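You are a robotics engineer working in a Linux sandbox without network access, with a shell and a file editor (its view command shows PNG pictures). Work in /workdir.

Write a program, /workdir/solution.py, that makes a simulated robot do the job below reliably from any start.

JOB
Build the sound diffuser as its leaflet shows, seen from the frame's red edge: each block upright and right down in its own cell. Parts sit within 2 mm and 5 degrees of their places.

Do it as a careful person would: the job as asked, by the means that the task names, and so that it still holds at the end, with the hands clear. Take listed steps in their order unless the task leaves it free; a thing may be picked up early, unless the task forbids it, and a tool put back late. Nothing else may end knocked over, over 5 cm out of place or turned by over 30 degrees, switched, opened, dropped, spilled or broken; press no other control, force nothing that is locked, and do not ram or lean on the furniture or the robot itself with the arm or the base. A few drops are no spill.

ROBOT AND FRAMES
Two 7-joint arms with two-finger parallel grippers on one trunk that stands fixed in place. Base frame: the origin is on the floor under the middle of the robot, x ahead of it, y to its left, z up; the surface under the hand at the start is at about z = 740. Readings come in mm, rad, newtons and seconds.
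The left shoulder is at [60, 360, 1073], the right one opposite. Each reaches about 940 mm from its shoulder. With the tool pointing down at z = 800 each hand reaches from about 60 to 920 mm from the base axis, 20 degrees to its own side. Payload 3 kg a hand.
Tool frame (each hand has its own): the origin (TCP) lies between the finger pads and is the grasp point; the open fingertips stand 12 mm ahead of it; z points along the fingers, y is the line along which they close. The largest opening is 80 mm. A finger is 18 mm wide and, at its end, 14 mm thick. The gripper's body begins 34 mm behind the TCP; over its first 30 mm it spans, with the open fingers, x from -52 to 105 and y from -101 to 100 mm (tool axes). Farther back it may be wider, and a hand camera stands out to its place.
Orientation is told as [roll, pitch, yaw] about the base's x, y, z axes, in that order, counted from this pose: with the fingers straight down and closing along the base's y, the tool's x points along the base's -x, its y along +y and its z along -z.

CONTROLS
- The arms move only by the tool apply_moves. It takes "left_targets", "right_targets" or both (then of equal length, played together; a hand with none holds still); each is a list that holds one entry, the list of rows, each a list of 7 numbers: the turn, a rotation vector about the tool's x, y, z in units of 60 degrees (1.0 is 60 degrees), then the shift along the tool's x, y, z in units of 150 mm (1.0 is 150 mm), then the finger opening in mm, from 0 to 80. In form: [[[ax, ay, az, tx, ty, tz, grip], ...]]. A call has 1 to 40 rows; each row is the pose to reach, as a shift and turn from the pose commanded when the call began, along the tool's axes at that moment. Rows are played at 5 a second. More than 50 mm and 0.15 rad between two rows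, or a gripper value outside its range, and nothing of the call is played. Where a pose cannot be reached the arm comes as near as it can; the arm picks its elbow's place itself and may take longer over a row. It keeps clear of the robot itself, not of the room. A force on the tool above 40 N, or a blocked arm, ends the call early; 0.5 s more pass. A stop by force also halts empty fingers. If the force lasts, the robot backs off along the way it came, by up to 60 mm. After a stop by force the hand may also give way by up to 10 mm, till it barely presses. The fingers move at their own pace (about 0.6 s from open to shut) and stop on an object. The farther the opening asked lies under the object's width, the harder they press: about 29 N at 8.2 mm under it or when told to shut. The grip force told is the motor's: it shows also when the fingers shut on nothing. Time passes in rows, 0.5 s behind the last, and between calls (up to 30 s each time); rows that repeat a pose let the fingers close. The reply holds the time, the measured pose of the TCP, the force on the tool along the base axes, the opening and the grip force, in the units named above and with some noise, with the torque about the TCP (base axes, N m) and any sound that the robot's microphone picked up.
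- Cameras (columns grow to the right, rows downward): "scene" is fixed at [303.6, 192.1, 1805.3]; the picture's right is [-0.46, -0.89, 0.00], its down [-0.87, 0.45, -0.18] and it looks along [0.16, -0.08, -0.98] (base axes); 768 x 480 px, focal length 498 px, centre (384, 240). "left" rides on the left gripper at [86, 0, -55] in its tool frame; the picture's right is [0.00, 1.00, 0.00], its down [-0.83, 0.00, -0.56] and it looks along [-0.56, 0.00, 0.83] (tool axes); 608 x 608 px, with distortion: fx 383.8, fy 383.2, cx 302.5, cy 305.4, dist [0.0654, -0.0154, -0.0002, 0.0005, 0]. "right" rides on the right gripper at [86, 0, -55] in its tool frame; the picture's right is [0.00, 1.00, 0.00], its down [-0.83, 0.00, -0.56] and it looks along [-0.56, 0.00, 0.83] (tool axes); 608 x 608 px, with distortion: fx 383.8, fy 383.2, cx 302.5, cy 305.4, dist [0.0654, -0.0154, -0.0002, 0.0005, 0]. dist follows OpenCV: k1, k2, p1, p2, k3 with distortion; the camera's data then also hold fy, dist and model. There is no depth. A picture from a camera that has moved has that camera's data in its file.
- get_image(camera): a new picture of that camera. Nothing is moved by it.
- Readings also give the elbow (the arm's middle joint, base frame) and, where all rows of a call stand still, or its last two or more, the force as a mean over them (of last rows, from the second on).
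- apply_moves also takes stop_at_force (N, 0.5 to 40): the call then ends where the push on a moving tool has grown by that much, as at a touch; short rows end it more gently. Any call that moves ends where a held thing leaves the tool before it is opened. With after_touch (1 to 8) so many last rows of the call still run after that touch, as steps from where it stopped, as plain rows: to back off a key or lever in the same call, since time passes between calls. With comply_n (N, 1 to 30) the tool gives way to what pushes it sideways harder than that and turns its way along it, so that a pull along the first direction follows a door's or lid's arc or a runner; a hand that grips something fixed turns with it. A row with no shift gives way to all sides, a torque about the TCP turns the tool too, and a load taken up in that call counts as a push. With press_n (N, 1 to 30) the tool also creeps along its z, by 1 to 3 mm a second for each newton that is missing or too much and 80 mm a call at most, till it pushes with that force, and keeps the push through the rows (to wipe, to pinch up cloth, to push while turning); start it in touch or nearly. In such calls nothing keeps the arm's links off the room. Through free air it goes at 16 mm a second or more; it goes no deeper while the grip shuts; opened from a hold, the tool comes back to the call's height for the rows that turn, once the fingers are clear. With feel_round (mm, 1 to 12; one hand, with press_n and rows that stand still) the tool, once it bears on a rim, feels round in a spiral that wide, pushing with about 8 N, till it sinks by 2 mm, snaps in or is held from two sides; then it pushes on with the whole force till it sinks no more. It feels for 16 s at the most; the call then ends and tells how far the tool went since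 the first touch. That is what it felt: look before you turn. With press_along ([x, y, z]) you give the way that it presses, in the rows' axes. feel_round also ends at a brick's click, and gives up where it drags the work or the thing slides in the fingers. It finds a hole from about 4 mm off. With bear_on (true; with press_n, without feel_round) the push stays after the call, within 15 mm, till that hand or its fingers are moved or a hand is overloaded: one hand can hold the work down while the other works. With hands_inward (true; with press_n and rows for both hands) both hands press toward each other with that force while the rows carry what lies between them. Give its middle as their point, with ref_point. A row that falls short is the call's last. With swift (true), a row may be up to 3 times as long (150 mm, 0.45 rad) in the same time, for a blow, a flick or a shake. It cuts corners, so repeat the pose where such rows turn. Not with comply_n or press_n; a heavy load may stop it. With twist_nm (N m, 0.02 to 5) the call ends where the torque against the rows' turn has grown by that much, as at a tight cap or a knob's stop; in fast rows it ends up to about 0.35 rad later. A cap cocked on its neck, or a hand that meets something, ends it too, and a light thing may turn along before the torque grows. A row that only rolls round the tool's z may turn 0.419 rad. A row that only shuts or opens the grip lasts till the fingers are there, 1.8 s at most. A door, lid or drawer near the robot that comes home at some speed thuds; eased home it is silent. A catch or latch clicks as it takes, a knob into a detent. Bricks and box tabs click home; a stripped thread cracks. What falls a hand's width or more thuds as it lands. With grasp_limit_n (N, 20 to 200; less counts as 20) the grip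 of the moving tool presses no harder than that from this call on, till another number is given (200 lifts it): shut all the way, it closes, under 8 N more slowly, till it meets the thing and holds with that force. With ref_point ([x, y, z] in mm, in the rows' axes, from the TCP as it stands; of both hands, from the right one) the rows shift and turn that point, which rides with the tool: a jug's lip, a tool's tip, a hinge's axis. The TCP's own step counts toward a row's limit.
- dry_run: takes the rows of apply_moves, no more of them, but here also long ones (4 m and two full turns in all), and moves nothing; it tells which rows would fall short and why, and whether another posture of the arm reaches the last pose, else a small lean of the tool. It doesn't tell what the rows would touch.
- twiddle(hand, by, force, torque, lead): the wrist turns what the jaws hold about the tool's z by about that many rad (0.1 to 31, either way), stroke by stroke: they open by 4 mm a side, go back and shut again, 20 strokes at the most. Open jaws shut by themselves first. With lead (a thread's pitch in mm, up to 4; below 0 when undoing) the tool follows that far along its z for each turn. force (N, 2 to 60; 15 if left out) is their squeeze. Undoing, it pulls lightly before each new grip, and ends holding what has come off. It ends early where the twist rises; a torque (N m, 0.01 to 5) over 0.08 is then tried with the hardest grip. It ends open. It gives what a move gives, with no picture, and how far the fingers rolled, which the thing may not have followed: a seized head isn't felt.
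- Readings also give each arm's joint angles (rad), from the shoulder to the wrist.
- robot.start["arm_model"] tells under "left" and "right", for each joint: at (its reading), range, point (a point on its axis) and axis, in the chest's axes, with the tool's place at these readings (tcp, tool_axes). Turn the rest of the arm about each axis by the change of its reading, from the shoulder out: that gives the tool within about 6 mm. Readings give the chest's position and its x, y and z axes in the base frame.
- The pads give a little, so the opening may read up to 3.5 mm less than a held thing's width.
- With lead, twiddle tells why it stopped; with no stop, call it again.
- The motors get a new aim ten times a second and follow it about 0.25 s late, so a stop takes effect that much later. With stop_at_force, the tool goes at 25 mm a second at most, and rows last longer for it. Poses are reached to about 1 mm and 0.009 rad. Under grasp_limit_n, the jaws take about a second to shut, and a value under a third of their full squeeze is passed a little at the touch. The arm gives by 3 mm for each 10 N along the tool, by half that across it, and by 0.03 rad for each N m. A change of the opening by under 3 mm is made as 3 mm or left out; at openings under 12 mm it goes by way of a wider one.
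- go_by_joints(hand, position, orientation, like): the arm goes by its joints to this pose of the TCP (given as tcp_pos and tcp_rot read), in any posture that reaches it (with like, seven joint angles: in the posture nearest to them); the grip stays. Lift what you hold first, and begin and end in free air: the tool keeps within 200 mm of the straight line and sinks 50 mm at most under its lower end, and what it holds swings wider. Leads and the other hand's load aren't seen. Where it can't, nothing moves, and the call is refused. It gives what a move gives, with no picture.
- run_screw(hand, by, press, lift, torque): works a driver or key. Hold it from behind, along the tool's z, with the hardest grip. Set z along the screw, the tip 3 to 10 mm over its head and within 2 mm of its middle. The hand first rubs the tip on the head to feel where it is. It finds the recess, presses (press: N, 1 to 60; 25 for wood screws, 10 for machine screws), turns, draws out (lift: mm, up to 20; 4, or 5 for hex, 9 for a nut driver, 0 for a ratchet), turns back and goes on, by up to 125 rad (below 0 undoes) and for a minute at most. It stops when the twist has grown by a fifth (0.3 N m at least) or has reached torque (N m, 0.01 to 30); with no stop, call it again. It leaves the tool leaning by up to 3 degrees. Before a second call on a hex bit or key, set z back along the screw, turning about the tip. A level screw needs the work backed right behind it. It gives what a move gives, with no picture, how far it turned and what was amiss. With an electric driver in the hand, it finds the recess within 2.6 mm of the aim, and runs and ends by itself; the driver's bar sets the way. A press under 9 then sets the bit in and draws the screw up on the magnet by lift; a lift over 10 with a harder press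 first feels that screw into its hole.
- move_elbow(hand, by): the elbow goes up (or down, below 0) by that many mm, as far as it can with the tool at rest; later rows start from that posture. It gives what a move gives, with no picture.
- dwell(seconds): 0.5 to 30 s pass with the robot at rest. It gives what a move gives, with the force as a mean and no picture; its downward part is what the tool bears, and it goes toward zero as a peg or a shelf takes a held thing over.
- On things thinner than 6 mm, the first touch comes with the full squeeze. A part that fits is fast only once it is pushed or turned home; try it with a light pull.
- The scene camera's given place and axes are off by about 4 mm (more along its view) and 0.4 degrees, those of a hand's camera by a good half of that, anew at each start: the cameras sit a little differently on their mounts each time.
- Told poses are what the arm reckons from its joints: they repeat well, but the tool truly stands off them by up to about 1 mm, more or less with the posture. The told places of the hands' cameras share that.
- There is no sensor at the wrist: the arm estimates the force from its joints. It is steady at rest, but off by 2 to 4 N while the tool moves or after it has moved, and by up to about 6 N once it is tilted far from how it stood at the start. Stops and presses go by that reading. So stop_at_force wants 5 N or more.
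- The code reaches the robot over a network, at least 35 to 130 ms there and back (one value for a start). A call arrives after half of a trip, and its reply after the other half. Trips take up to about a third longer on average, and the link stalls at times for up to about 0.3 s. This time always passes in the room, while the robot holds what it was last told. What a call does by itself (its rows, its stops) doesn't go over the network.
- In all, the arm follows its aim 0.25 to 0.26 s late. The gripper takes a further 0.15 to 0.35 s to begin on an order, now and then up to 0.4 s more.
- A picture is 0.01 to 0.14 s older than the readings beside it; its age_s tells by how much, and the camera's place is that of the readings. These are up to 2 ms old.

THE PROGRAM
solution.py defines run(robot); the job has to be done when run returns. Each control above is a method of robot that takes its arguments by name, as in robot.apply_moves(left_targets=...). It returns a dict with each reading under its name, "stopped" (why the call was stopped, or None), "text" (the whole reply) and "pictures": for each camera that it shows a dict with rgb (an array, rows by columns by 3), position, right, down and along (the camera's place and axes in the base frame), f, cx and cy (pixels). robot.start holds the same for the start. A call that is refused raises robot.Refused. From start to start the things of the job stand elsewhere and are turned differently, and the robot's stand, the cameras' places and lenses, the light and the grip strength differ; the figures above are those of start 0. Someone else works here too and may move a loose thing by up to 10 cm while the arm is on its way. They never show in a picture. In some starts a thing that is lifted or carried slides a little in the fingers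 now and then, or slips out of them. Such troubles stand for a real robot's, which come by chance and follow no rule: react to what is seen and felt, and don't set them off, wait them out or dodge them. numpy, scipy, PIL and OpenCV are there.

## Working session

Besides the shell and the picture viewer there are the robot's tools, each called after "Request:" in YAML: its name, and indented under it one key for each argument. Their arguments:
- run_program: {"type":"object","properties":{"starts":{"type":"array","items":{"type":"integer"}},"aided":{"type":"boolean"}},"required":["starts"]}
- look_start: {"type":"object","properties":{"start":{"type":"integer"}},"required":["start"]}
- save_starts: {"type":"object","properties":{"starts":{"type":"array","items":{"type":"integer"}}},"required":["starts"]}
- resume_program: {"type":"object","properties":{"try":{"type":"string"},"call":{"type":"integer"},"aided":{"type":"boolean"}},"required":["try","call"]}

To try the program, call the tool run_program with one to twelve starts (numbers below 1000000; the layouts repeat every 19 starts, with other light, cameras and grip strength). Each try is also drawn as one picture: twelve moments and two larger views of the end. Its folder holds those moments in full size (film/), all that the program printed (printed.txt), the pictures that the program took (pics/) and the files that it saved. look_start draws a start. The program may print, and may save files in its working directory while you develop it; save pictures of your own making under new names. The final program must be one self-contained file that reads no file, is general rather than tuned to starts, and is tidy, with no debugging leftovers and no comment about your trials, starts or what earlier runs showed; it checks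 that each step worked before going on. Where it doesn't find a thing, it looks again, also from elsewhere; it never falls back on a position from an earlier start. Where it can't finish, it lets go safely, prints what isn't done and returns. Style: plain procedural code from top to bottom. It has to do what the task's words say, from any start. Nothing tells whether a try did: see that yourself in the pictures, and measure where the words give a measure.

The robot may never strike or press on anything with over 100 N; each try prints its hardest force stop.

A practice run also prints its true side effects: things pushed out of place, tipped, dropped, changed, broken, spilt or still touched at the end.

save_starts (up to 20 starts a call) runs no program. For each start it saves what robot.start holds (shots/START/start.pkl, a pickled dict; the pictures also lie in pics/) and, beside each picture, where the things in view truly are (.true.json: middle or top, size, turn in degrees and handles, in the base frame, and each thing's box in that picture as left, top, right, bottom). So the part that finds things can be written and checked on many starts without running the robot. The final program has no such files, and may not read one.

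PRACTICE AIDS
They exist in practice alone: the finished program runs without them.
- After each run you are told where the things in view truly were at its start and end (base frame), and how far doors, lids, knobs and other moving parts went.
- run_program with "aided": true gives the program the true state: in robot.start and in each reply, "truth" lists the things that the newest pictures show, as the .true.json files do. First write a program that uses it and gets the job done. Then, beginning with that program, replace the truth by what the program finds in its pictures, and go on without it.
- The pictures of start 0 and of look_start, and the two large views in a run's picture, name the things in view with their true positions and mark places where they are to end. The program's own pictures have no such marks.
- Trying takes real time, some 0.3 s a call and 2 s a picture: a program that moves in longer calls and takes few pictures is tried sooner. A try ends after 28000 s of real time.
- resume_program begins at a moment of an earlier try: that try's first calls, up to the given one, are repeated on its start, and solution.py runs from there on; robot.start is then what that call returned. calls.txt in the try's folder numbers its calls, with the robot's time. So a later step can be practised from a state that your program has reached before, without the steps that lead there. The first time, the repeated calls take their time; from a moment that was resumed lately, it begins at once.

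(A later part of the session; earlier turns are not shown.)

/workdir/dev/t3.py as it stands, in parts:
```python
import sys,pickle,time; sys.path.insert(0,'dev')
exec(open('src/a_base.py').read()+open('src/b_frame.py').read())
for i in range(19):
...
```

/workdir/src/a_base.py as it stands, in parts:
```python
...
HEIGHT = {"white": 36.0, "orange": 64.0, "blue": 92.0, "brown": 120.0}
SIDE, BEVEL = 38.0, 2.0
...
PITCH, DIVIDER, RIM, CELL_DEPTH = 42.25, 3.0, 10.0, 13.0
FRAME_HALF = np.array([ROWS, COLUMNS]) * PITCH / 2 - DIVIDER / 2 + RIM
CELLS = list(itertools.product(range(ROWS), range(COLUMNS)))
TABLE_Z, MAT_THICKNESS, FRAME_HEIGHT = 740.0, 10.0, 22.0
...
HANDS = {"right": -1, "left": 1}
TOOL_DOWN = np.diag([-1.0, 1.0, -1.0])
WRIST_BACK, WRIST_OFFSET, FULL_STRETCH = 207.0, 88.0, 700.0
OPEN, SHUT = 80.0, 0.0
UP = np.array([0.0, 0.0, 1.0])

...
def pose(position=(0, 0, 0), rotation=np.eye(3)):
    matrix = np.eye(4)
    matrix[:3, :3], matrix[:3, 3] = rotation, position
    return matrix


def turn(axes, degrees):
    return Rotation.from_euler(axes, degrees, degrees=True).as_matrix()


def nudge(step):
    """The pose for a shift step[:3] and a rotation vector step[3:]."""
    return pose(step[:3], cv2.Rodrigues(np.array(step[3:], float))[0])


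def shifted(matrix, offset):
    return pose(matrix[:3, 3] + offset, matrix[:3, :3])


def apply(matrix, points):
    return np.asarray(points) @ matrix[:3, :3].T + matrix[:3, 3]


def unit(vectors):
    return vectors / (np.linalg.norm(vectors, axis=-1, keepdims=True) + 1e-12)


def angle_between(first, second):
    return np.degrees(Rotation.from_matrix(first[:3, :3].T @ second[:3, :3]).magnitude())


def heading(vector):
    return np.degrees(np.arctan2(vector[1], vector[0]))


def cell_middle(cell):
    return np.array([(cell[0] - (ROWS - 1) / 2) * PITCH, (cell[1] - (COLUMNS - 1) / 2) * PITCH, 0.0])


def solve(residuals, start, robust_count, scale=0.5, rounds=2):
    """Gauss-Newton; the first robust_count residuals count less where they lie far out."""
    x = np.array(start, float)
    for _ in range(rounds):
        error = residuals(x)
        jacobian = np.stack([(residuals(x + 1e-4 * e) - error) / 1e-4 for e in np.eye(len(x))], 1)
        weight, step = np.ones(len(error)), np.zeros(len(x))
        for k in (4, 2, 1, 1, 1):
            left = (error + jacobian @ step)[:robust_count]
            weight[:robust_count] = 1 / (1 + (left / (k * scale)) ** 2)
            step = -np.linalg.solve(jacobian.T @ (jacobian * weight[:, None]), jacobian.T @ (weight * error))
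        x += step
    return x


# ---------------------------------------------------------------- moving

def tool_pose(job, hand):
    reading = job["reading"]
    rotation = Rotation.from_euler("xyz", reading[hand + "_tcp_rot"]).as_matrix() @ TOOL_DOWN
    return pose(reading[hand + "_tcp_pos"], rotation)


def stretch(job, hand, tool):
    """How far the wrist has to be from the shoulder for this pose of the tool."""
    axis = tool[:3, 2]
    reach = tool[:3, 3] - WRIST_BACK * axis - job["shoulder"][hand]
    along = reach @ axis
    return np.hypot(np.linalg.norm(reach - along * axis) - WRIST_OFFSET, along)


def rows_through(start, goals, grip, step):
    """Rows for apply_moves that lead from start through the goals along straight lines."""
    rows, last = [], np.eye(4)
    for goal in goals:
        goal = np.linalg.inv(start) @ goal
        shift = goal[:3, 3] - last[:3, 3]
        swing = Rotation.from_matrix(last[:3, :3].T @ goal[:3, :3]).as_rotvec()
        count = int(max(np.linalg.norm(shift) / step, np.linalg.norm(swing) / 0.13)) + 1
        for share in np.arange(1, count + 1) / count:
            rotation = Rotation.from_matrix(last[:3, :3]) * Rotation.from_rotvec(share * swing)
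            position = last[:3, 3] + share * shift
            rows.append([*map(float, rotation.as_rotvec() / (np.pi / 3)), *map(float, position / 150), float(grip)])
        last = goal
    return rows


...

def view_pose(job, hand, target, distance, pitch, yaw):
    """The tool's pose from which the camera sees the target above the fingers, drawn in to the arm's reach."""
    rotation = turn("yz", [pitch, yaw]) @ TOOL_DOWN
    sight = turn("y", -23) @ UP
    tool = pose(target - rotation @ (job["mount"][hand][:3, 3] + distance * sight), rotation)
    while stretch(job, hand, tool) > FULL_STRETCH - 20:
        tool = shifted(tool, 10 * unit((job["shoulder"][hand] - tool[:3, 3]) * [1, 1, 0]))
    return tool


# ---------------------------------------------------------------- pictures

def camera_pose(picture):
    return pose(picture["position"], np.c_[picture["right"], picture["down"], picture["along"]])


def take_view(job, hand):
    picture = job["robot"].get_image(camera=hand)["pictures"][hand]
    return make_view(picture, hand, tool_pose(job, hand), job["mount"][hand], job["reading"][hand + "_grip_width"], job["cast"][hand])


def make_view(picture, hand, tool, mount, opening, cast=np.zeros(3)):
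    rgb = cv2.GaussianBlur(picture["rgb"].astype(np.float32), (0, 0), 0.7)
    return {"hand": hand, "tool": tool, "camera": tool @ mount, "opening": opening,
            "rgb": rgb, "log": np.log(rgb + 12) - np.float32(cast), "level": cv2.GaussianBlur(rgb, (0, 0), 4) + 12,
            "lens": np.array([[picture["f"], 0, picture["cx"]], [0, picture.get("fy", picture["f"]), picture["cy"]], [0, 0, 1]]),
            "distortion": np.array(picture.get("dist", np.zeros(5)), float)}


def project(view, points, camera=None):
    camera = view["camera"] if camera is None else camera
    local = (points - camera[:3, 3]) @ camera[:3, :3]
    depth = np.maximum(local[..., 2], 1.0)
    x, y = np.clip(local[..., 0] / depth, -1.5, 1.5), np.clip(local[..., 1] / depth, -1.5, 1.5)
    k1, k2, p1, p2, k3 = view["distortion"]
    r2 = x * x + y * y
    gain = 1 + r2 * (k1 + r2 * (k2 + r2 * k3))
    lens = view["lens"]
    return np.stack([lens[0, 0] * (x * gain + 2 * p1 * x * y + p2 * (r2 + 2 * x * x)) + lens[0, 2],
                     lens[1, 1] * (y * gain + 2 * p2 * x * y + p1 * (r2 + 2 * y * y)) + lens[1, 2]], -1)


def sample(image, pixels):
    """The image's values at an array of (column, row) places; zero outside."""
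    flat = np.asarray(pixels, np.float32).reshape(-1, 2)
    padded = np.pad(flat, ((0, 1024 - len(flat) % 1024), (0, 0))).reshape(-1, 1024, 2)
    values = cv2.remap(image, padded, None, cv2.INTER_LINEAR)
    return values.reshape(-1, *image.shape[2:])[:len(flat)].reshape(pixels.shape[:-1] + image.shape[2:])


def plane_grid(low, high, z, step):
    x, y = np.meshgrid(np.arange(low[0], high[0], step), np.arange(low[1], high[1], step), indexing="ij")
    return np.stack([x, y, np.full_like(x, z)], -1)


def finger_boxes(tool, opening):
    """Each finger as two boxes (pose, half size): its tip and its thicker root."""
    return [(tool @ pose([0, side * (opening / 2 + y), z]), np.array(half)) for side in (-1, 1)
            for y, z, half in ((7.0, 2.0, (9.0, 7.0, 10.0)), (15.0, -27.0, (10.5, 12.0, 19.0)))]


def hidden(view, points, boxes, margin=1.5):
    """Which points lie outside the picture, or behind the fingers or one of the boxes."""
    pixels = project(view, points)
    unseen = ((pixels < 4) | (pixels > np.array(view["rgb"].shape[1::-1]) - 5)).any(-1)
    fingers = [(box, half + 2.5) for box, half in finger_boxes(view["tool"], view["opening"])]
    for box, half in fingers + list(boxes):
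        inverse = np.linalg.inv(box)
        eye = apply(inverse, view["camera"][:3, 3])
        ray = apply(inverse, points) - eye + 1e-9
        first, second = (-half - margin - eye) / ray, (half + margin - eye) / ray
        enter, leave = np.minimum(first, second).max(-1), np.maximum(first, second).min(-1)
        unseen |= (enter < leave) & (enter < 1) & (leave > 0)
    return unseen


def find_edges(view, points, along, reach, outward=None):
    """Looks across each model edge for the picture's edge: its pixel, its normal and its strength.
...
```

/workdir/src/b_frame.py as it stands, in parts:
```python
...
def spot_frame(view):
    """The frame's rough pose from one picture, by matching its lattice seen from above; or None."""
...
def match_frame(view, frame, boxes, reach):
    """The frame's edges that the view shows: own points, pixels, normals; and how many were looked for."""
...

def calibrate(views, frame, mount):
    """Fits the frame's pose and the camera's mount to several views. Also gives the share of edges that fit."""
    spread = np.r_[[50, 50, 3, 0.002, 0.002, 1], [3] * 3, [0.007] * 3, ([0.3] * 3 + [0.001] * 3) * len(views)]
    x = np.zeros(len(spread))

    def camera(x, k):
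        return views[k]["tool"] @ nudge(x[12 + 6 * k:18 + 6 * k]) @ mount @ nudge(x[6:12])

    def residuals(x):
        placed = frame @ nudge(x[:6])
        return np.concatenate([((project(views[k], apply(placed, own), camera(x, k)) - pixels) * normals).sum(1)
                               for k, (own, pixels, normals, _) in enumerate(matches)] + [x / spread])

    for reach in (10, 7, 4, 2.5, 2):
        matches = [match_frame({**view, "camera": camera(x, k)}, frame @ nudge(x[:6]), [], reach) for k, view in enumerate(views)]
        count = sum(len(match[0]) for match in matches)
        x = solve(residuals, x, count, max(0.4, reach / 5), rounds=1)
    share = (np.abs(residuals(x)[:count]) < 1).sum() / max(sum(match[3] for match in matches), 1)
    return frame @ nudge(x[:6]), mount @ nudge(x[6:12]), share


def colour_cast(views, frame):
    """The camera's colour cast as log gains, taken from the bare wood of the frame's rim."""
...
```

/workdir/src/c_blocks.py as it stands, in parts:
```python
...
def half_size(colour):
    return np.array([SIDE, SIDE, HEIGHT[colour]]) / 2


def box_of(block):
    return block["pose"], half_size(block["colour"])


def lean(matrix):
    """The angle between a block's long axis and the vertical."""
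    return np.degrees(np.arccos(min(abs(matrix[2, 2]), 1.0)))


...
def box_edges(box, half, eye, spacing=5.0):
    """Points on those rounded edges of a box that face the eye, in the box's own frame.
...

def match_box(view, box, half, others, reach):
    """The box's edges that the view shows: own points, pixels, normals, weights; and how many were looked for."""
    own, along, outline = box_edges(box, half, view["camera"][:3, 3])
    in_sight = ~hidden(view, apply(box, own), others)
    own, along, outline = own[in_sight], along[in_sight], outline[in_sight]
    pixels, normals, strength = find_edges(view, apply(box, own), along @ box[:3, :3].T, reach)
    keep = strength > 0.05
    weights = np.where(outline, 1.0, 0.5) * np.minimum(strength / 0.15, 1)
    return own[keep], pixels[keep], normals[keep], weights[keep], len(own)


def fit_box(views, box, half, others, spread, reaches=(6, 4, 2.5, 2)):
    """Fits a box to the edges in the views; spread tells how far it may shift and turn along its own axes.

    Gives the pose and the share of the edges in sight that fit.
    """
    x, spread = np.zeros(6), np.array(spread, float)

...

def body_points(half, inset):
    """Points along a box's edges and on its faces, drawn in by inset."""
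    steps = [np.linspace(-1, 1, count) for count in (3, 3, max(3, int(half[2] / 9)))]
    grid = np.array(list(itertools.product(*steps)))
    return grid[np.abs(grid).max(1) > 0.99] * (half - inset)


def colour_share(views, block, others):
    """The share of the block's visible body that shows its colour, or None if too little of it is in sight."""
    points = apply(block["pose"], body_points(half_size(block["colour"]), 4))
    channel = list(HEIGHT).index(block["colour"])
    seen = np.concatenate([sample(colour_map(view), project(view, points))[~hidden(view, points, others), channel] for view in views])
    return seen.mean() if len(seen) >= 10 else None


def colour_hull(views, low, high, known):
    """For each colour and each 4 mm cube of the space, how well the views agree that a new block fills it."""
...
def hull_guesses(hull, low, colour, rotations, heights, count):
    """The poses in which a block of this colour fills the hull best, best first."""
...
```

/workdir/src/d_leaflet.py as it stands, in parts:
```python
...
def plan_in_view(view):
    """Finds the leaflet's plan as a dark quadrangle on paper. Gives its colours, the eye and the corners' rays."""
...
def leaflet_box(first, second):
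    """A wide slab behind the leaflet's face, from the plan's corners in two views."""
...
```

View /workdir/tmp/a.png

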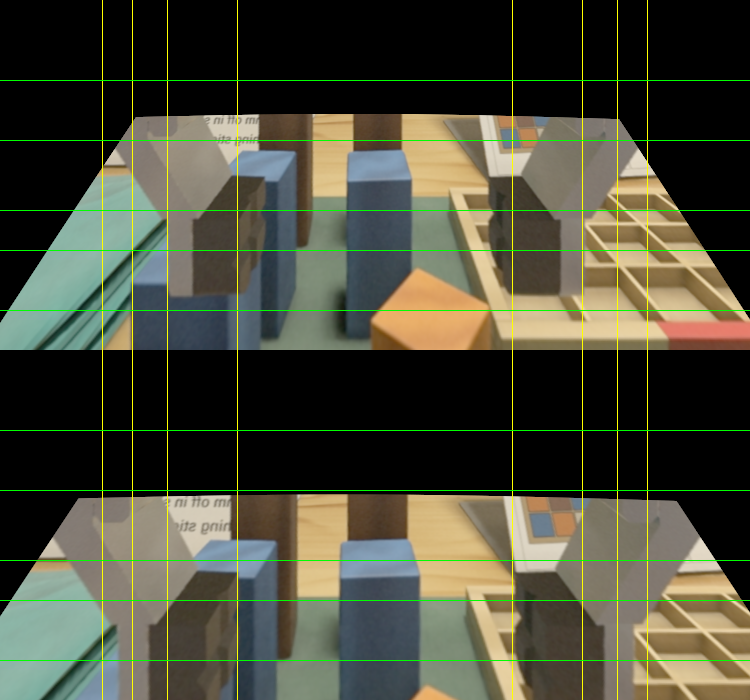

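```bash
cd /workdir && cp -r src tmp/src_old && python3 - <<'E'
import re
s=open('src/a_base.py').read()

s=s.replace('''OPEN, SHUT = 80.0, 0.0
''','''OPEN, AJAR, SHUT = 80.0, 48.0, 0.0
TOUCH = 8.0
''')

s=s.replace('''def heading(vector):
    return np.degrees(np.arctan2(vector[1], vector[0]))
''','''def heading(vectors):
    return np.degrees(np.arctan2(vectors[..., 1], vectors[..., 0]))


def distance(first, second):
    return np.linalg.norm(first[..., :3, 3] - second[..., :3, 3], axis=-1)


def lowest(box):
    return box[0][2, 3] - np.abs(box[0][2, :3]) @ box[1]


def highest(box):
    return box[0][2, 3] + np.abs(box[0][2, :3]) @ box[1]


def box_between(matrix, low, high):
    """A box, as its pose and half size, from two corners in the axes of matrix."""
    return matrix @ pose(np.add(low, high) / 2), np.abs(np.subtract(high, low)) / 2


def clearance(boxes, others):
    """The least gap between the two groups of boxes, taken along separating axes; below 0 they overlap."""
    if not others:
        return np.inf
    (poses, halves), (other_poses, other_halves) = (map(np.array, zip(*group)) for group in (boxes, others))
    relative = np.linalg.inv(poses)[:, None] @ other_poses
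    theirs = relative[..., :3, :3].swapaxes(-1, -2)
    own = np.broadcast_to(np.eye(3), theirs.shape)
    crossed = np.cross(own[..., None, :], theirs[..., None, :, :]).reshape(len(boxes), -1, 9, 3)
    axes = unit(np.concatenate([own, theirs, crossed + 1e-6], -2))
    gaps = (np.abs(axes @ relative[..., :3, 3:]) - np.abs(axes) @ halves[:, None, :, None]
            - np.abs(axes @ relative[..., :3, :3]) @ other_halves[:, :, None])
    return gaps.max(-2).min()
''')

a=s.index('def stretch('); b=s.index('def rows_through(')
s=s[:a]+'''def stretch(job, hand, tools):
    """How far the wrist has to be from the shoulder for these poses of the tool."""
    axis = tools[..., :3, 2]
    reach = tools[..., :3, 3] - WRIST_BACK * axis - job["shoulder"][hand]
    return np.hypot(np.linalg.norm(np.cross(reach, axis), axis=-1) - WRIST_OFFSET, (reach * axis).sum(-1))


def yaw_of(tools):
    return (heading(tools[..., :3, 1]) + 90) % 360 - 180


def finger_boxes(tool, opening):
    """Each finger as three boxes that grow thicker from its tip to its root."""
    return [box_between(tool, (-x, side * (opening / 2 + inner), back), (x, side * (opening / 2 + outer), front))
            for side in (-1, 1)
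            for x, inner, outer, back, front in ((9, 0, 14, -8, 12), (10, 0, 19, -14, -8), (10.5, 3, 27, -46, -14))]


def hand_boxes(tool, opening):
    """The fingers, the gripper's body, the camera and the wrist."""
    parts = (((-52, -101, -110), (52, 101, -34)), ((52, -30, -110), (110, 30, -34)), ((-60, -60, -260), (60, 60, -110)))
    return finger_boxes(tool, opening) + [box_between(tool, low, high) for low, high in parts]


def way_up(tool):
    """The steepest direction in which the fingers slide along the faces of what is between them."""
    return unit(UP - tool[2, 1] * tool[:3, 1])


def raised(job, tool, load):
    """The tool's pose, lifted till the hand and its load (boxes in the tool's axes) pass over all blocks."""
    ceiling = max([TABLE_Z + MAT_THICKNESS + max(HEIGHT.values())] + [highest(box_of(block)) for block in job["blocks"]
                                                                      if block is not job["held"]]) + 20
    bottom = min(lowest((tool @ box, half)) for box, half in hand_boxes(np.eye(4), OPEN) + load)
    return shifted(tool, way_up(tool) * max(ceiling - bottom, 0) / max(way_up(tool)[2], 0.5))


def route(job, start, goal, load):
    """Waypoints that rise from start and end above goal, never turning the wrist the long way round."""
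    first, last = raised(job, start, load), raised(job, goal, load)
    middle = pose((first[:3, 3] + last[:3, 3]) / 2, turn("z", (yaw_of(last) - yaw_of(first)) / 2) @ first[:3, :3])
    return [first, raised(job, middle, load), last]


def row_for(relative, grip):
    return [*map(float, Rotation.from_matrix(relative[:3, :3]).as_rotvec() / (np.pi / 3)),
            *map(float, relative[:3, 3] / 150), float(grip)]


'''+s[b:]

a=s.index('def rows_through('); b=s.index('def view_pose(')
s=s[:a]+'''def steps_through(start, goals, step):
    """Poses that lead from start through the goals along straight lines, in steps that a row can take."""
    steps = []
    for last, goal in zip([start] + goals, goals):
        shift = goal[:3, 3] - last[:3, 3]
        swing = Rotation.from_matrix(goal[:3, :3] @ last[:3, :3].T).as_rotvec()
        count = int(np.ceil(max(np.linalg.norm(shift) / step, np.linalg.norm(swing) / 0.13) - 1e-3))
        steps += [pose(last[:3, 3] + k / count * shift, Rotation.from_rotvec(k / count * swing).as_matrix() @ last[:3, :3])
                  for k in range(1, count + 1)]
    return steps + goals[-1:]


def move(job, hand, goals, step=40.0, **options):
    """Moves the tool through the goals. Tells whether it arrived without a stop."""
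    steps = steps_through(job["aim"][hand], goals, step)
    for first in range(0, len(steps), 40):
        part = steps[first:first + 40]
        rows = [row_for(np.linalg.inv(job["aim"][hand]) @ goal, job["grip"][hand]) for goal in part]
        job["reading"] = job["robot"].apply_moves(**{hand + "_targets": [rows]}, **options)
        tool = tool_pose(job, hand)
        if job["reading"]["stopped"] or distance(tool, part[-1]) > 4 or angle_between(tool, part[-1]) > 2:
            log(job, "move ended", hand, job["reading"]["stopped"], tool[:3, 3] - part[-1][:3, 3], angle_between(tool, part[-1]))  #DBG
            job["aim"][hand] = tool
            return False
        job["aim"][hand] = part[-1]
    return True


def set_grip(job, hand, opening):
    job["grip"][hand] = opening
    job["reading"] = job["robot"].apply_moves(**{hand + "_targets": [[row_for(np.eye(4), opening)]]})


def park(job, hand):
    rest = pose([330, HANDS[hand] * 450, 1090], TOOL_DOWN)
    if distance(job["aim"][hand], rest) > 30:
        move(job, hand, route(job, job["aim"][hand], rest, []))


def make_room_for(job, hand):
    for other in HANDS:
        if other != hand:
            park(job, other)


def travel(job, hand, goal, load):
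    """Takes the hand and its load over all blocks to above the goal. Tells whether it arrived."""
    make_room_for(job, hand)
    return move(job, hand, route(job, job["aim"][hand], goal, load))


'''+s[b:]

a=s.index('def view_pose('); b=s.index('# ---------------------------------------------------------------- pictures')
s=s[:a].rstrip()+'\n\n\n'+s[b:]

a=s.index('def take_view('); b=s.index('def project(')
s=s[:a]+'''def make_view(picture, tool, mount, opening, cast):
    rgb = cv2.GaussianBlur(picture["rgb"].astype(np.float32), (0, 0), 0.7)
    return {"tool": tool, "camera": tool @ mount, "opening": opening,
            "rgb": rgb, "log": np.log(rgb + 12) - np.float32(cast), "level": cv2.GaussianBlur(rgb, (0, 0), 4) + 12,
            "lens": np.array([[picture["f"], 0, picture["cx"]], [0, picture.get("fy", picture["f"]), picture["cy"]], [0, 0, 1]]),
            "distortion": np.array(picture.get("dist", np.zeros(5)), float)}


def take_view(job, hand):
    picture = job["robot"].get_image(camera=hand)["pictures"][hand]
    keep_picture(job, hand, picture)  #DBG
    return make_view(picture, tool_pose(job, hand), job["mount"][hand], job["reading"][hand + "_grip_width"], job["cast"][hand])


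def look_at(job, hand, target, away, pitch, yaw):
    """A view of the target from that far away, with the hand drawn in to the arm's reach."""
    rotation = turn("yz", [pitch, yaw]) @ TOOL_DOWN
    sight = turn("y", -23) @ UP
    tool = pose(target - rotation @ (job["mount"][hand][:3, 3] + away * sight), rotation)
    while stretch(job, hand, tool) > FULL_STRETCH - 20:
        tool = shifted(tool, 10 * unit(job["shoulder"][hand] - tool[:3, 3]))
    job["grip"][hand] = OPEN
    travel(job, hand, tool, [])
    return take_view(job, hand)


'''+s[b:]

a=s.rindex('def finger_boxes('); b=s.index('def hidden(')
s=s[:a]+s[b:]
s+='''

def fit_edges(views, start, match, spread, reaches):
    """Fits a thing's pose to the edges that match(view, pose, reach) finds, looking less far each time.

    spread tells how far it may shift and turn along its own axes. Gives the pose and the share of edges that fit.
    """
    x, spread = np.zeros(6), np.array(spread, float)

    def residuals(x):
        placed = start @ nudge(x)
        return np.concatenate([((project(view, apply(placed, own)) - pixels) * normals).sum(1)
                               for view, (own, pixels, normals, _) in zip(views, matches)] + [x / spread])

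    for reach in reaches:
        matches = [match(view, start @ nudge(x), reach) for view in views]
        count = sum(len(found[0]) for found in matches)
        x = solve(residuals, x, count, max(0.4, reach / 5))
    share = (np.abs(residuals(x)[:count]) < 0.7).sum() / max(sum(found[3] for found in matches), 20)
    return start @ nudge(x), share
'''
a=s.index('def solve('); b=s.index('# ---------------------------------------------------------------- moving')
s=s[:a]+'''def solve(residuals, x, robust_count, scale):
    """One Gauss-Newton step from x; the first robust_count residuals count less where they lie far out."""
    error = residuals(x)
    jacobian = np.stack([(residuals(x + 1e-4 * e) - error) / 1e-4 for e in np.eye(len(x))], 1)
    weight, step = np.ones(len(error)), np.zeros(len(x))
    for widening in (4, 2, 1, 1, 1):
        left = (error + jacobian @ step)[:robust_count]
        weight[:robust_count] = 1 / (1 + (left / (widening * scale)) ** 2)
        step = -np.linalg.solve(jacobian.T @ (jacobian * weight[:, None]), jacobian.T @ (weight * error))
    return x + step


'''+s[b:]
open('src/a_base.py','w').write(s)

s=open('src/b_frame.py').read()
s=s.replace(', max(0.4, reach / 5), rounds=1)',', max(0.4, reach / 5))')
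s=s.replace('''def calibrate(''','''def fit_frame(view, frame, boxes):
    """The frame's pose as this view has it, and the share of edges that fit."""
    return fit_edges([view], frame, lambda view, placed, reach: match_frame(view, placed, boxes, reach),
                     [1, 1, 0.3, 0.001, 0.001, 0.003], (5, 3, 2))


def calibrate(''')
open('src/b_frame.py','w').write(s)

s=open('src/c_blocks.py').read()
a=s.index('def match_box('); b=s.index('def body_points(')
s=s[:a]+'''def match_box(view, box, half, others, reach):
    """The box's edges that the view shows: own points, pixels, weighted normals; and how many were looked for."""
    own, along, outline = box_edges(box, half, view["camera"][:3, 3])
    in_sight = ~hidden(view, apply(box, own), others)
    own, along, outline = own[in_sight], along[in_sight], outline[in_sight]
    pixels, normals, strength = find_edges(view, apply(box, own), along @ box[:3, :3].T, reach)
    keep = strength > 0.05
    weights = np.where(outline, 1.0, 0.5) * np.minimum(strength / 0.15, 1)
    return own[keep], pixels[keep], (normals * weights[:, None])[keep], len(own)


def fit_box(views, box, half, others, spread, reaches=(6, 4, 2.5, 2)):
    """The box's pose as the views have it, and the share of edges that fit. The other boxes may hide it in part."""
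    return fit_edges(views, box, lambda view, placed, reach: match_box(view, placed, half, others, reach), spread, reaches)


'''+s[b:]
open('src/c_blocks.py','w').write(s)
E
cat > src/e_scene.py <<'E'


# ---------------------------------------------------------------- getting to know the table

def find_frame(job):
    """Looks for the frame, measures it from close by with each hand, and calibrates the cameras on it."""
    for hand, x, y in (("right", 560, -110), ("left", 560, 110), ("right", 680, -200), ("right", 450, -150),
                       ("right", 560, -350), ("left", 600, 330), ("right", 600, -30)):
        frame = spot_frame(look_at(job, hand, np.array([x, y, TABLE_Z + 30]), 380, 12, 0))
        if frame is not None and all(calibrate_hand(job, each, frame) for each in HANDS):
            return True
    return False


def calibrate_hand(job, hand, frame):
    side = HANDS[hand]
    views = [look_at(job, hand, apply(frame, [0, side * y, 0]), away, pitch, -side * yaw)
             for y, away, pitch, yaw in ((20, 250, 20, 0), (40, 230, 5, 50), (20, 250, 8, -25), (30, 240, -8, 10))]
    frame, mount, share = calibrate(views, frame, job["mount"][hand])
    log(job, "calibrated", hand, frame[:3, 3], Rotation.from_matrix(frame[:3, :3]).as_rotvec(degrees=True), share)  #DBG
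    if share < 0.6:
        return False
    views = [{**view, "camera": view["tool"] @ mount} for view in views]
    job["frame"], job["mount"][hand] = frame, mount
    job["cast"][hand] = job["cast"][hand] + colour_cast(views, frame)
    return True


def read_leaflet(job):
    """Reads the plan till two views from different places agree. Notes the plan and where the leaflet stands."""
    readings = []
    for pitch, y in itertools.product((0, 12, -10), (20, -110, -40, 110, -200, 220)):
        hand = "left" if apply(job["frame"], [0, y, 0])[1] > -100 and y > 0 else "right"
        reading = plan_in_view(look_at(job, hand, apply(job["frame"], [130, y, 10]), 290, pitch, 0))
        log(job, "leaflet", hand, y, pitch, reading and "".join(reading[0][cell][:2] for cell in CELLS))  #DBG
        if reading is None:
            continue
        for earlier in readings:
            if earlier[0] == reading[0] and np.linalg.norm(earlier[1] - reading[1]) > 55:
                job["plan"] = reading[0]
                job["fixtures"].append(leaflet_box(earlier, reading))
                return True
        readings.append(reading)
    return False


def measure_mat(job, views):
    """The mat's front edge and its two sides in the frame's axes: how far its colour runs on from the frame."""
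    grid = plane_grid((-400, -500), (-FRAME_HALF[0] - 10, 501), -FRAME_HEIGHT, 4.0)
    points = apply(job["frame"], grid)
    logs = np.array([np.where(hidden(view, points, [])[..., None], np.nan, sample(view["log"], project(view, points))) for view in views])
    hues = logs - logs.mean(-1, keepdims=True)
    middle = grid.shape[1] // 2
    mat_hue = np.nanmedian(hues[:, -12:, middle - 25:middle + 25].reshape(-1, 3), 0)
    is_mat = (np.linalg.norm(hues - mat_hue, axis=-1) < 0.15).any(0)
    depth = np.cumprod(is_mat[::-1, middle - 30:middle + 30].mean(1) > 0.4).sum()
    across = is_mat[-max(depth, 1):].mean(0) > 0.3
    right, left = np.cumprod(across[middle::-1]).sum(), np.cumprod(across[middle:]).sum()
    return grid[-1, 0, 0] + 2 - 4 * depth, 2.0 - 4 * right, 4 * left - 2.0


def note_fixtures(job, views):
    """Notes the table, the mat and the frame as boxes, and keeps the hands off what lies beside the mat."""
    frame = job["frame"]
    front, right, left = job["mat"] = measure_mat(job, views)
    table, mat = -FRAME_HEIGHT - MAT_THICKNESS, -FRAME_HEIGHT
    job["ground"] = [box_between(frame, (-900, -900, table - 100), (900, 900, table)),
                     box_between(frame, (front, right, table), (FRAME_HALF[0] + 30, left, mat)),
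                     box_between(frame, (*-FRAME_HALF, mat), (*FRAME_HALF, 0))]
    job["fixtures"] += [box_between(frame, (front - 10, edge + side * 30, table), (300, side * 900, table + 50))
                        for edge, side in ((right, -1), (left, 1))]
    log(job, "mat", job["mat"])  #DBG


def cell_pose(frame, cell, colour):
    return frame @ pose(cell_middle(cell) + (HEIGHT[colour] / 2 - CELL_DEPTH) * UP)


def cell_of(job, block):
    """The cell in which the block stands upright and right down, or None."""
    for cell in CELLS:
        if distance(block["pose"], cell_pose(job["frame"], cell, block["colour"])) < 4 and lean(block["pose"]) < 4:
            return cell
    return None


def is_built_in(job, block):
    return job["plan"].get(cell_of(job, block)) == block["colour"]


def open_cells(job):
    built = [cell_of(job, block) for block in job["blocks"] if is_built_in(job, block)]
    return [cell for cell in CELLS if cell not in built]


def other_boxes(job, block):
    return [box_of(other) for other in job["blocks"] if other is not block]


def missing(job, colour):
    return list(job["plan"].values()).count(colour) - sum(block["colour"] == colour for block in job["blocks"])


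def forget(job, block):
    job["blocks"] = [other for other in job["blocks"] if other is not block]


def settled(job, matrix, colour):
    """The pose with a face flat on the table, the mat or the frame, or None if the block doesn't rest that way."""
    axis = np.abs(matrix[2, :3]).argmax()
    up = matrix[:3, axis] * np.sign(matrix[2, axis])
    levels = job["frame"][2, 3] - np.array([0, CELL_DEPTH, FRAME_HEIGHT, FRAME_HEIGHT + MAT_THICKNESS])
    offsets = levels + half_size(colour)[axis] - matrix[2, 3]
    offset = offsets[np.abs(offsets).argmin()]
    if up[2] < np.cos(np.radians(4)) or abs(offset) > 3:
        return None
    return pose(matrix[:3, 3] + offset * UP, Rotation.from_rotvec(np.cross(up, UP)).as_matrix() @ matrix[:3, :3])


def refit(job, block, views, reaches=(6, 4, 2.5, 2)):
    """The block as the views have it, with its "share" of fitting edges; that is 0 if its colour isn't there.

    A block that rests flat is kept flat. One that is nearly a cube is tried with each of its axes as the short one.
    """
    colour, others = block["colour"], other_boxes(job, block)
    swaps = [np.eye(3), turn("x", 90), turn("y", 90)] if abs(HEIGHT[colour] - SIDE) < 5 else [np.eye(3)]
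    fits = []
    for k, swap in enumerate(swaps):
        guess = (fits[0][1] if fits else block["pose"]) @ pose(rotation=swap)
        flat = settled(job, guess, colour)
        if flat is None:
            matrix, share = fit_box(views, guess, half_size(colour), others, [4, 4, 4, 0.15, 0.15, 0.15], reaches)
        else:
            vertical = np.abs(flat[2, :3]) > 0.7
            spread = np.r_[np.where(vertical, 0.3, 5), np.where(vertical, 0.2, 0.003)]
            matrix, share = fit_box(views, flat, half_size(colour), others, spread, reaches)
        fits.append((share - 0.04 * (k > 0), matrix))
    share, matrix = max(fits, key=lambda fit: fit[0])
    seen = {"colour": colour, "pose": matrix}
    seen["fits"] = [round(float(fit[0]), 2) for fit in fits]  #DBG
    return {**seen, "share": share if (colour_share(views, seen, others) or 0) > 0.6 else 0.0}


def is_possible(job, block):
    """Whether a block can be there without being inside the ground or another block."""
    ground = job["ground"][:2] if cell_of(job, block) else job["ground"]
    sunk_in_frame = np.all(np.abs(apply(np.linalg.inv(job["frame"]), block["pose"][:3, 3])[:2]) < FRAME_HALF) and lean(block["pose"]) > 4
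    return (clearance([box_of(block)], ground[:2] + other_boxes(job, block)) > -3
            and clearance([box_of(block)], ground[2:]) > (-CELL_DEPTH if sunk_in_frame else -3))


def new_blocks(job, views, hull, low, colour, any_stance):
    """Fitted guesses for blocks of this colour: upright ones, and with any_stance also lying and tilted ones."""
    level, count = job["frame"][2, 3], missing(job, colour) + 3
    floors = level - np.array([FRAME_HEIGHT, FRAME_HEIGHT + MAT_THICKNESS, 0, CELL_DEPTH][:4 if any_stance else 2])
    guesses = hull_guesses(hull, low, colour, [turn("z", yaw) for yaw in np.arange(0, 90, 7.5)], floors + HEIGHT[colour] / 2, count)
    if any_stance:
        lying = [turn("yz", [90, yaw]) for yaw in np.arange(0, 180, 7.5)]
        tilted = [turn("zyz", [spin, tilt, yaw]) for tilt in range(15, 91, 15) for spin in range(0, 90, 15)
                  for yaw in np.arange(0, 360, 15 / np.sin(np.radians(tilt)))]
        guesses += hull_guesses(hull, low, colour, lying, floors[:3] + SIDE / 2, count)
        guesses += hull_guesses(hull, low, colour, tilted, None, count + 2)
    found = []
    for _, guess in guesses:
        spread = [5, 5, 5, 0.2, 0.2, 0.2] if any_stance else [5, 5, 3, 0.01, 0.01, 0.2]
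        matrix = fit_box(views, guess, half_size(colour), other_boxes(job, None), spread, (8, 6, 4, 2.5))[0]
        found.append(refit(job, {"colour": colour, "pose": matrix}, views, (3, 2)))
    return found


def update_blocks(job, views):
    """Drops the blocks that are no longer where they were, and adds those that the views show anew."""
    for block in list(job["blocks"]):
        if is_built_in(job, block):
            share = colour_share(views, block, other_boxes(job, block))
            if share is not None and share < 0.4:
                forget(job, block)
            continue
        block.update(refit(job, block, views))
        if block["share"] < 0.55:
            forget(job, block)
    low, high = job["frame"][:3, 3] + [-300, -420, -30], job["frame"][:3, 3] + [150, 420, 150]
    for any_stance, least_share in ((False, 0.7), (False, 0.65), (True, 0.57)):
        colours = [colour for colour in HEIGHT if missing(job, colour) > 0]
        if not colours:
            break
        hull = colour_hull(views, low, high, other_boxes(job, None))
        found = [block for colour in colours for block in new_blocks(job, views, hull, low, colour, any_stance)]
        for block in sorted(found, key=lambda block: -block["share"]):
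            if block["share"] >= least_share and missing(job, block["colour"]) > 0 and is_possible(job, block):
                job["blocks"].append(block)
                log(job, "  found", show(block), any_stance)  #DBG


def survey(job):
    """Looks over the table from both sides, and again from other places while a block is missing."""
    views = []
    for outlooks in (((-80, 90, 400, 15, 0), (-150, 220, 400, 23, 0), (-20, 290, 400, 12, 0)),
                     ((-200, 60, 300, 25, 30), (-180, 280, 300, 5, -30), (20, 200, 300, 25, 20), (10, 40, 280, 25, 0)),
                     ((-110, 170, 280, 25, -20), (-240, 320, 330, 20, 20), (60, 320, 330, 25, -20), (70, 90, 330, 10, 30))):
        for hand in sorted(HANDS, key=lambda hand: hand != job["hand"]):
            side, job["hand"] = HANDS[hand], hand
            views += [look_at(job, hand, apply(job["frame"], [x, side * y, -FRAME_HEIGHT]), away, pitch, -side * yaw)
                      for x, y, away, pitch, yaw in outlooks]
        if not job["ground"]:
            note_fixtures(job, views)
        keep_state(job, "survey", len(views))  #DBG
        update_blocks(job, views)
        log(job, "survey", len(views), {colour: missing(job, colour) for colour in HEIGHT})  #DBG
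        if not any(missing(job, colour) for colour in HEIGHT):
            break
E
cat > src/f_plan.py <<'E'


# ---------------------------------------------------------------- choosing what to move, and how

def grasps_for(colour):
    """Poses of the tool in a block's own axes, and what speaks against each."""
    top = HEIGHT[colour] / 2
    holds = ([(tilt, depth, 0) for tilt in (0, -15, 15, -30, 30) for depth in (11, 7, 2)]
             + [(tilt, depth, np.sign(tilt) * 6) for tilt in (-45, 45, -60, 60) for depth in (14, 8)]
             + [(-90, top, 0), (90, top, 0)])
    grasps = [(pose(rotation=turn("xz", [end, side])) @ pose([offset, 0, top - depth], turn("y", tilt) @ TOOL_DOWN),
               max(11 - depth, 0) / 2) for tilt, depth, offset in holds for end in (0, 180) for side in range(0, 360, 90)]
    return [np.array(column) for column in zip(*grasps)]


def strain(job, hand, tools):
    """How awkward each pose of the tool is for the arm; infinite where it is out of the question."""
    side = HANDS[hand]
    stretches = np.array([stretch(job, hand, pose(height * UP) @ tools) for height in (0, 70, 140)])
    longest, shortest = stretches.max(0), stretches.min(0)
    yaw, tilt = yaw_of(tools), np.degrees(np.arccos(np.clip(-tools[..., 2, 2], -1, 1)))
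    twist = side * (heading(tools[..., :3, 3] - job["shoulder"][hand]) - yaw)
    cost = np.abs(yaw) / 50 + tilt / 6 + np.maximum(longest - 640, 0) / 10 + np.maximum(230 - shortest, 0) / 5
    for failed in job["failed"]:
        cost = cost + 15 * (distance(tools, failed) < 12) * (np.abs(tools - failed)[..., :3, :3].max((-1, -2)) < 0.15)
    possible = ((tilt < 65) & (np.abs(tools[..., 2, 1]) < 0.6) & (twist > -105) & (twist < 150) & (np.abs(yaw) < 150)
                & (longest < FULL_STRETCH) & (shortest > 205) & (side * tools[..., 1, 3] > -280))
    return np.where(possible, cost, np.inf)


def has_room(job, block, place, grasp):
    """Whether the hand gets down to the block at that place and up again, and the block past the other blocks."""
    tool, box, others = place @ grasp, (place, half_size(block["colour"])), other_boxes(job, block)
    lifts = [pose(height * way_up(tool)) for height in (0, 15, 35, 70, 120)]
    fixtures = [fixture for fixture in job["fixtures"] if clearance([box], [fixture]) > 0]
    hand = [part for lift in lifts for part in hand_boxes(lift @ tool, AJAR)]
    return (clearance(hand, others + [box] + job["ground"] + fixtures) > 2
            and clearance([(lift @ place, box[1]) for lift in lifts], others) > -1.5)


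def is_in_reach(job, hand, block, grasp, goal):
    """Asks the robot whether the arm can follow the whole way from where it is, by the block, to the goal."""
    make_room_for(job, hand)
    start, take, leave = job["aim"][hand], block["pose"] @ grasp, goal @ grasp
    load = [(np.linalg.inv(grasp), half_size(block["colour"]))]
    way = route(job, start, take, []) + [take] + route(job, take, leave, load) + [leave]
    reply = job["robot"].dry_run(**{hand + "_targets": [[row_for(np.linalg.inv(start) @ tool, AJAR) for tool in way]]})
    if "short" in reply["text"]: log(job, "dry run", hand, take[:3, 3], leave[:3, 3], reply["text"][:200])  #DBG
    return "fall short" not in reply["text"]


def best_transfer(job, wishes):
    """The easiest way to bring a block to one of its goals, from wishes of (block, goals, their costs); or None."""
    options = []
    for (block, goals, goal_costs), hand in itertools.product(wishes, HANDS):
        grasps, grasp_costs = grasps_for(block["colour"])
        taking = grasp_costs + strain(job, hand, block["pose"] @ grasps) + (hand != job["hand"])
        for k in np.flatnonzero(np.isfinite(taking)):
            costs = taking[k] + goal_costs + strain(job, hand, goals @ grasps[k])
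            options += [(costs[n], hand, block, k, grasps[k], goals[n]) for n in np.argsort(costs)[:25] if np.isfinite(costs[n])]
    can_take, refusals = {}, 0
    for _, hand, block, k, grasp, goal in sorted(options, key=lambda option: option[0]):
        if (id(block), k) not in can_take:
            can_take[id(block), k] = has_room(job, block, block["pose"], grasp)
        if can_take[id(block), k] and has_room(job, block, goal, grasp):
            if is_in_reach(job, hand, block, grasp, goal):
                return hand, block, grasp, goal
            refusals += 1
            if refusals > 60:
                break
    return None


def into_cells(job, colour):
    """Wishes for the loose blocks of a colour. Blocks and cells pair up from right to left, which suits the arms."""
    blocks = sorted((block for block in job["blocks"] if block["colour"] == colour and not is_built_in(job, block)),
                    key=lambda block: block["pose"][1, 3])
    seats = sorted((cell_pose(job["frame"], cell, colour) for cell in open_cells(job) if job["plan"][cell] == colour),
                   key=lambda seat: seat[1, 3])
    turns = [pose(rotation=turn("xz", [end, side])) for end in (0, 180) for side in range(0, 360, 90)]
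    goals, ranks = np.array([seat @ each for seat in seats for each in turns]), np.repeat(range(len(seats)), len(turns))
    return [(block, goals, 4.0 * np.abs(ranks - rank)) for rank, block in enumerate(blocks)]


def onto_mat(job, block):
    """The wish to have a block on a roomy spot of the mat that both hands reach, upright if that can be."""
    front, right, left = job["mat"]
    spots = apply(job["frame"], plane_grid((front + 40, right + 60), (-FRAME_HALF[0] - 50, left - 60), -FRAME_HEIGHT, 25.0).reshape(-1, 3))
    tools = np.array([pose(spot + 100 * UP, TOOL_DOWN) for spot in spots])
    room = np.min([np.linalg.norm((spots - box[:3, 3])[:, :2], axis=1) for box, _ in other_boxes(job, block)], 0)
    reach = np.max([stretch(job, hand, tools) for hand in HANDS], 0)
    costs = (np.maximum(150 - room, 0) + np.maximum(reach - 560, 0)) / 8
    half = half_size(block["colour"])
    stances = job["frame"][:3, :3] @ Rotation.create_group("O").as_matrix()
    goals = [(pose(spots[k] + (np.abs(stance[2]) @ half) * UP, stance), costs[k] + (abs(stance[2, 2]) < 0.5) * (40 + 5 * abs(stance[0, 2])))
             for k in np.argsort(costs)[:15] for stance in stances]
    return (block, *(np.array(column) for column in zip(*goals)))


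def next_transfer(job, colour):
    """A block of this colour into its cell; failing that, it or a block in its way onto a free spot of the mat."""
    wishes = into_cells(job, colour)
    transfer = best_transfer(job, wishes)
    if transfer or not wishes:
        return transfer
    wanted = np.concatenate([np.array([block["pose"] for block, _, _ in wishes]), wishes[0][1]])

    def nearness(block):
        on_frame = clearance([box_of(block)], job["ground"][2:]) < 3
        return -1 if on_frame else np.linalg.norm((wanted[:, :3, 3] - block["pose"][:3, 3])[:, :2], axis=1).min()

    for block in sorted(job["blocks"], key=nearness):
        if nearness(block) < 150 and not is_built_in(job, block) and not block.get("set aside"):
            transfer = best_transfer(job, [onto_mat(job, block)])
            if transfer:
                return transfer
    return None
E
cat > src/g_act.py <<'E'


# ---------------------------------------------------------------- taking and setting down

def is_holding(job, hand):
    return abs(job["reading"][hand + "_grip_width"] - SIDE) < 4


def feel_to(job, hand, goal, step=20.0):
    """Moves slowly and stops at a touch. Tells whether the tool arrived without one."""
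    return move(job, hand, [goal], step, stop_at_force=TOUCH)


def let_go(job, hand):
    """Opens the fingers and rises clear of everything."""
    set_grip(job, hand, AJAR)
    job["held"] = None
    move(job, hand, [raised(job, job["aim"][hand], [])])


def look_again(job, hand, block):
    """Measures a loose block anew from where the hand is. Tells whether it is still there."""
    view = take_view(job, hand)
    seen = refit(job, block, [view], (10, 6, 4, 2.5, 2))
    log(job, "  look", show(seen), seen["pose"][:3, 3] - block["pose"][:3, 3])  #DBG
    if seen["share"] < 0.5:
        keep_state(job, "look", block)  #DBG
        forget(job, block)
        return False
    block.update(seen)
    return True


def take(job, hand, block, grasp):
    """Goes down to the block and grips it, looking before each step. Tells whether the fingers hold it."""
    planned = block["pose"]
    job["grip"][hand] = AJAR
    if not travel(job, hand, planned @ grasp, []):
        job["failed"].append(planned @ grasp)
        return False
    for attempt in range(4):
        if not look_again(job, hand, block) or distance(block["pose"], planned) > 8 or angle_between(block["pose"], planned) > 12:
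            return False
        tool = block["pose"] @ grasp
        if attempt and distance(tool, job["aim"][hand]) < 1.5 and angle_between(tool, job["aim"][hand]) < 2:
            set_grip(job, hand, SHUT)
            log(job, "  grip", job["reading"][hand + "_grip_width"], job["reading"][hand + "_grip_force"])  #DBG
            if is_holding(job, hand):
                return True
            break
        if not feel_to(job, hand, tool):
            job["failed"].append(tool)
            break
    forget(job, block)
    return False


def measure_hold(job, hand, block, hold):
    """Fits the block's pose in the tool's axes, as it may have slid or swung in the fingers. Gives it and the view."""
    view, others = take_view(job, hand), other_boxes(job, block)
    across = np.abs(hold[1, :3]) > 0.7
    spread = np.r_[np.where(across, 0.5, 5), np.where(across, 0.1, 0.01)]
    fits = []
    for swing, sink in itertools.product((0, -6, 6, -14, 14, -25, 25), (0, 5, 10, 15)):
        guess = shifted(view["tool"] @ pose(rotation=turn("y", swing)) @ hold, -sink * UP)
        fits.append(fit_box([view], guess, half_size(block["colour"]), others, spread, (10, 6, 4, 2.5, 2)))
        if fits[-1][1] > 0.7:
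            break
    matrix, share = max(fits, key=lambda fit: fit[1])
    seen = np.linalg.inv(view["tool"]) @ matrix
    log(job, "  hold", round(share, 2), len(fits), seen[:3, 3] - hold[:3, 3], Rotation.from_matrix(seen[:3, :3] @ hold[:3, :3].T).as_rotvec(degrees=True))  #DBG
    if share < 0.6: keep_state(job, "hold", block, hold)  #DBG
    return (seen if share > 0.4 else hold), view


def line_up(job, hand, block, hold, goal):
    """Brings the block's foot exactly to where it is in the goal pose, making up for what the arm lags behind."""
    foot = -np.sign(goal[2, :3]) * (np.abs(goal[2, :3]) > 0.7) * half_size(block["colour"])
    arrived = feel_to(job, hand, goal @ np.linalg.inv(hold))
    for _ in range(4):
        error = (apply(goal, foot) - apply(tool_pose(job, hand) @ hold, foot)) * [1, 1, 0]
        log(job, "    line up", error)  #DBG
        if not arrived or np.linalg.norm(error) < 0.3:
            break
        arrived = feel_to(job, hand, shifted(job["aim"][hand], error))
    return arrived


def set_down(job, hand, block, hold, goal):
    """Carries the held block to the goal and lowers it till it rests there. Tells whether it does, and the hold."""
    half = half_size(block["colour"])
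    in_cell = cell_of(job, {**block, "pose": goal}) is not None
    if not travel(job, hand, goal @ np.linalg.inv(hold), [(hold, half)]) or not is_holding(job, hand):
        return False, hold
    hold, view = measure_hold(job, hand, block, hold)
    if not move(job, hand, [raised(job, goal @ np.linalg.inv(hold), [(hold, half)])]):
        return False, hold
    hover, target = (CELL_DEPTH * in_cell + 5) * UP, goal
    for offset in ((0, 0), (0, 0), (1.2, 0), (-1.2, 0), (0, 1.2), (0, -1.2), (1.5, 1.5), (-1.5, 1.5), (1.5, -1.5), (-1.5, -1.5)):
        feel_to(job, hand, shifted(target, hover) @ np.linalg.inv(hold))
        if not is_holding(job, hand):
            return False, hold
        hold, view = measure_hold(job, hand, block, hold)
        if in_cell:
            frame, share = fit_frame(view, job["frame"], other_boxes(job, block) + [(view["tool"] @ hold, half)])
            target = frame @ np.linalg.inv(job["frame"]) @ goal if share > 0.3 else goal
            log(job, "  frame", round(share, 2), target[:3, 3] - goal[:3, 3])  #DBG
        if line_up(job, hand, block, hold, shifted(target, hover + [*offset, 0])):
            feel_to(job, hand, shifted(job["aim"][hand], -hover - 4 * UP), 2.0)
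        if not is_holding(job, hand):
            return False, hold
        hold, view = measure_hold(job, hand, block, hold)
        log(job, "  down", (view["tool"] @ hold)[:3, 3] - target[:3, 3], job["reading"][hand + "_ft_force"])  #DBG
        if (view["tool"] @ hold)[2, 3] < target[2, 3] + 2.5:
            return True, hold
        move(job, hand, [shifted(job["aim"][hand], 5 * UP)])
    return False, hold


def transfer_block(job, hand, block, grasp, goal):
    """Moves one block to its goal and checks that it stands there. One that can't be set down there goes back."""
    job["hand"] = hand
    if take(job, hand, block, grasp):
        job["held"], origin = block, block["pose"]
        done, hold = set_down(job, hand, block, np.linalg.inv(grasp), goal)
        if not done and is_holding(job, hand):
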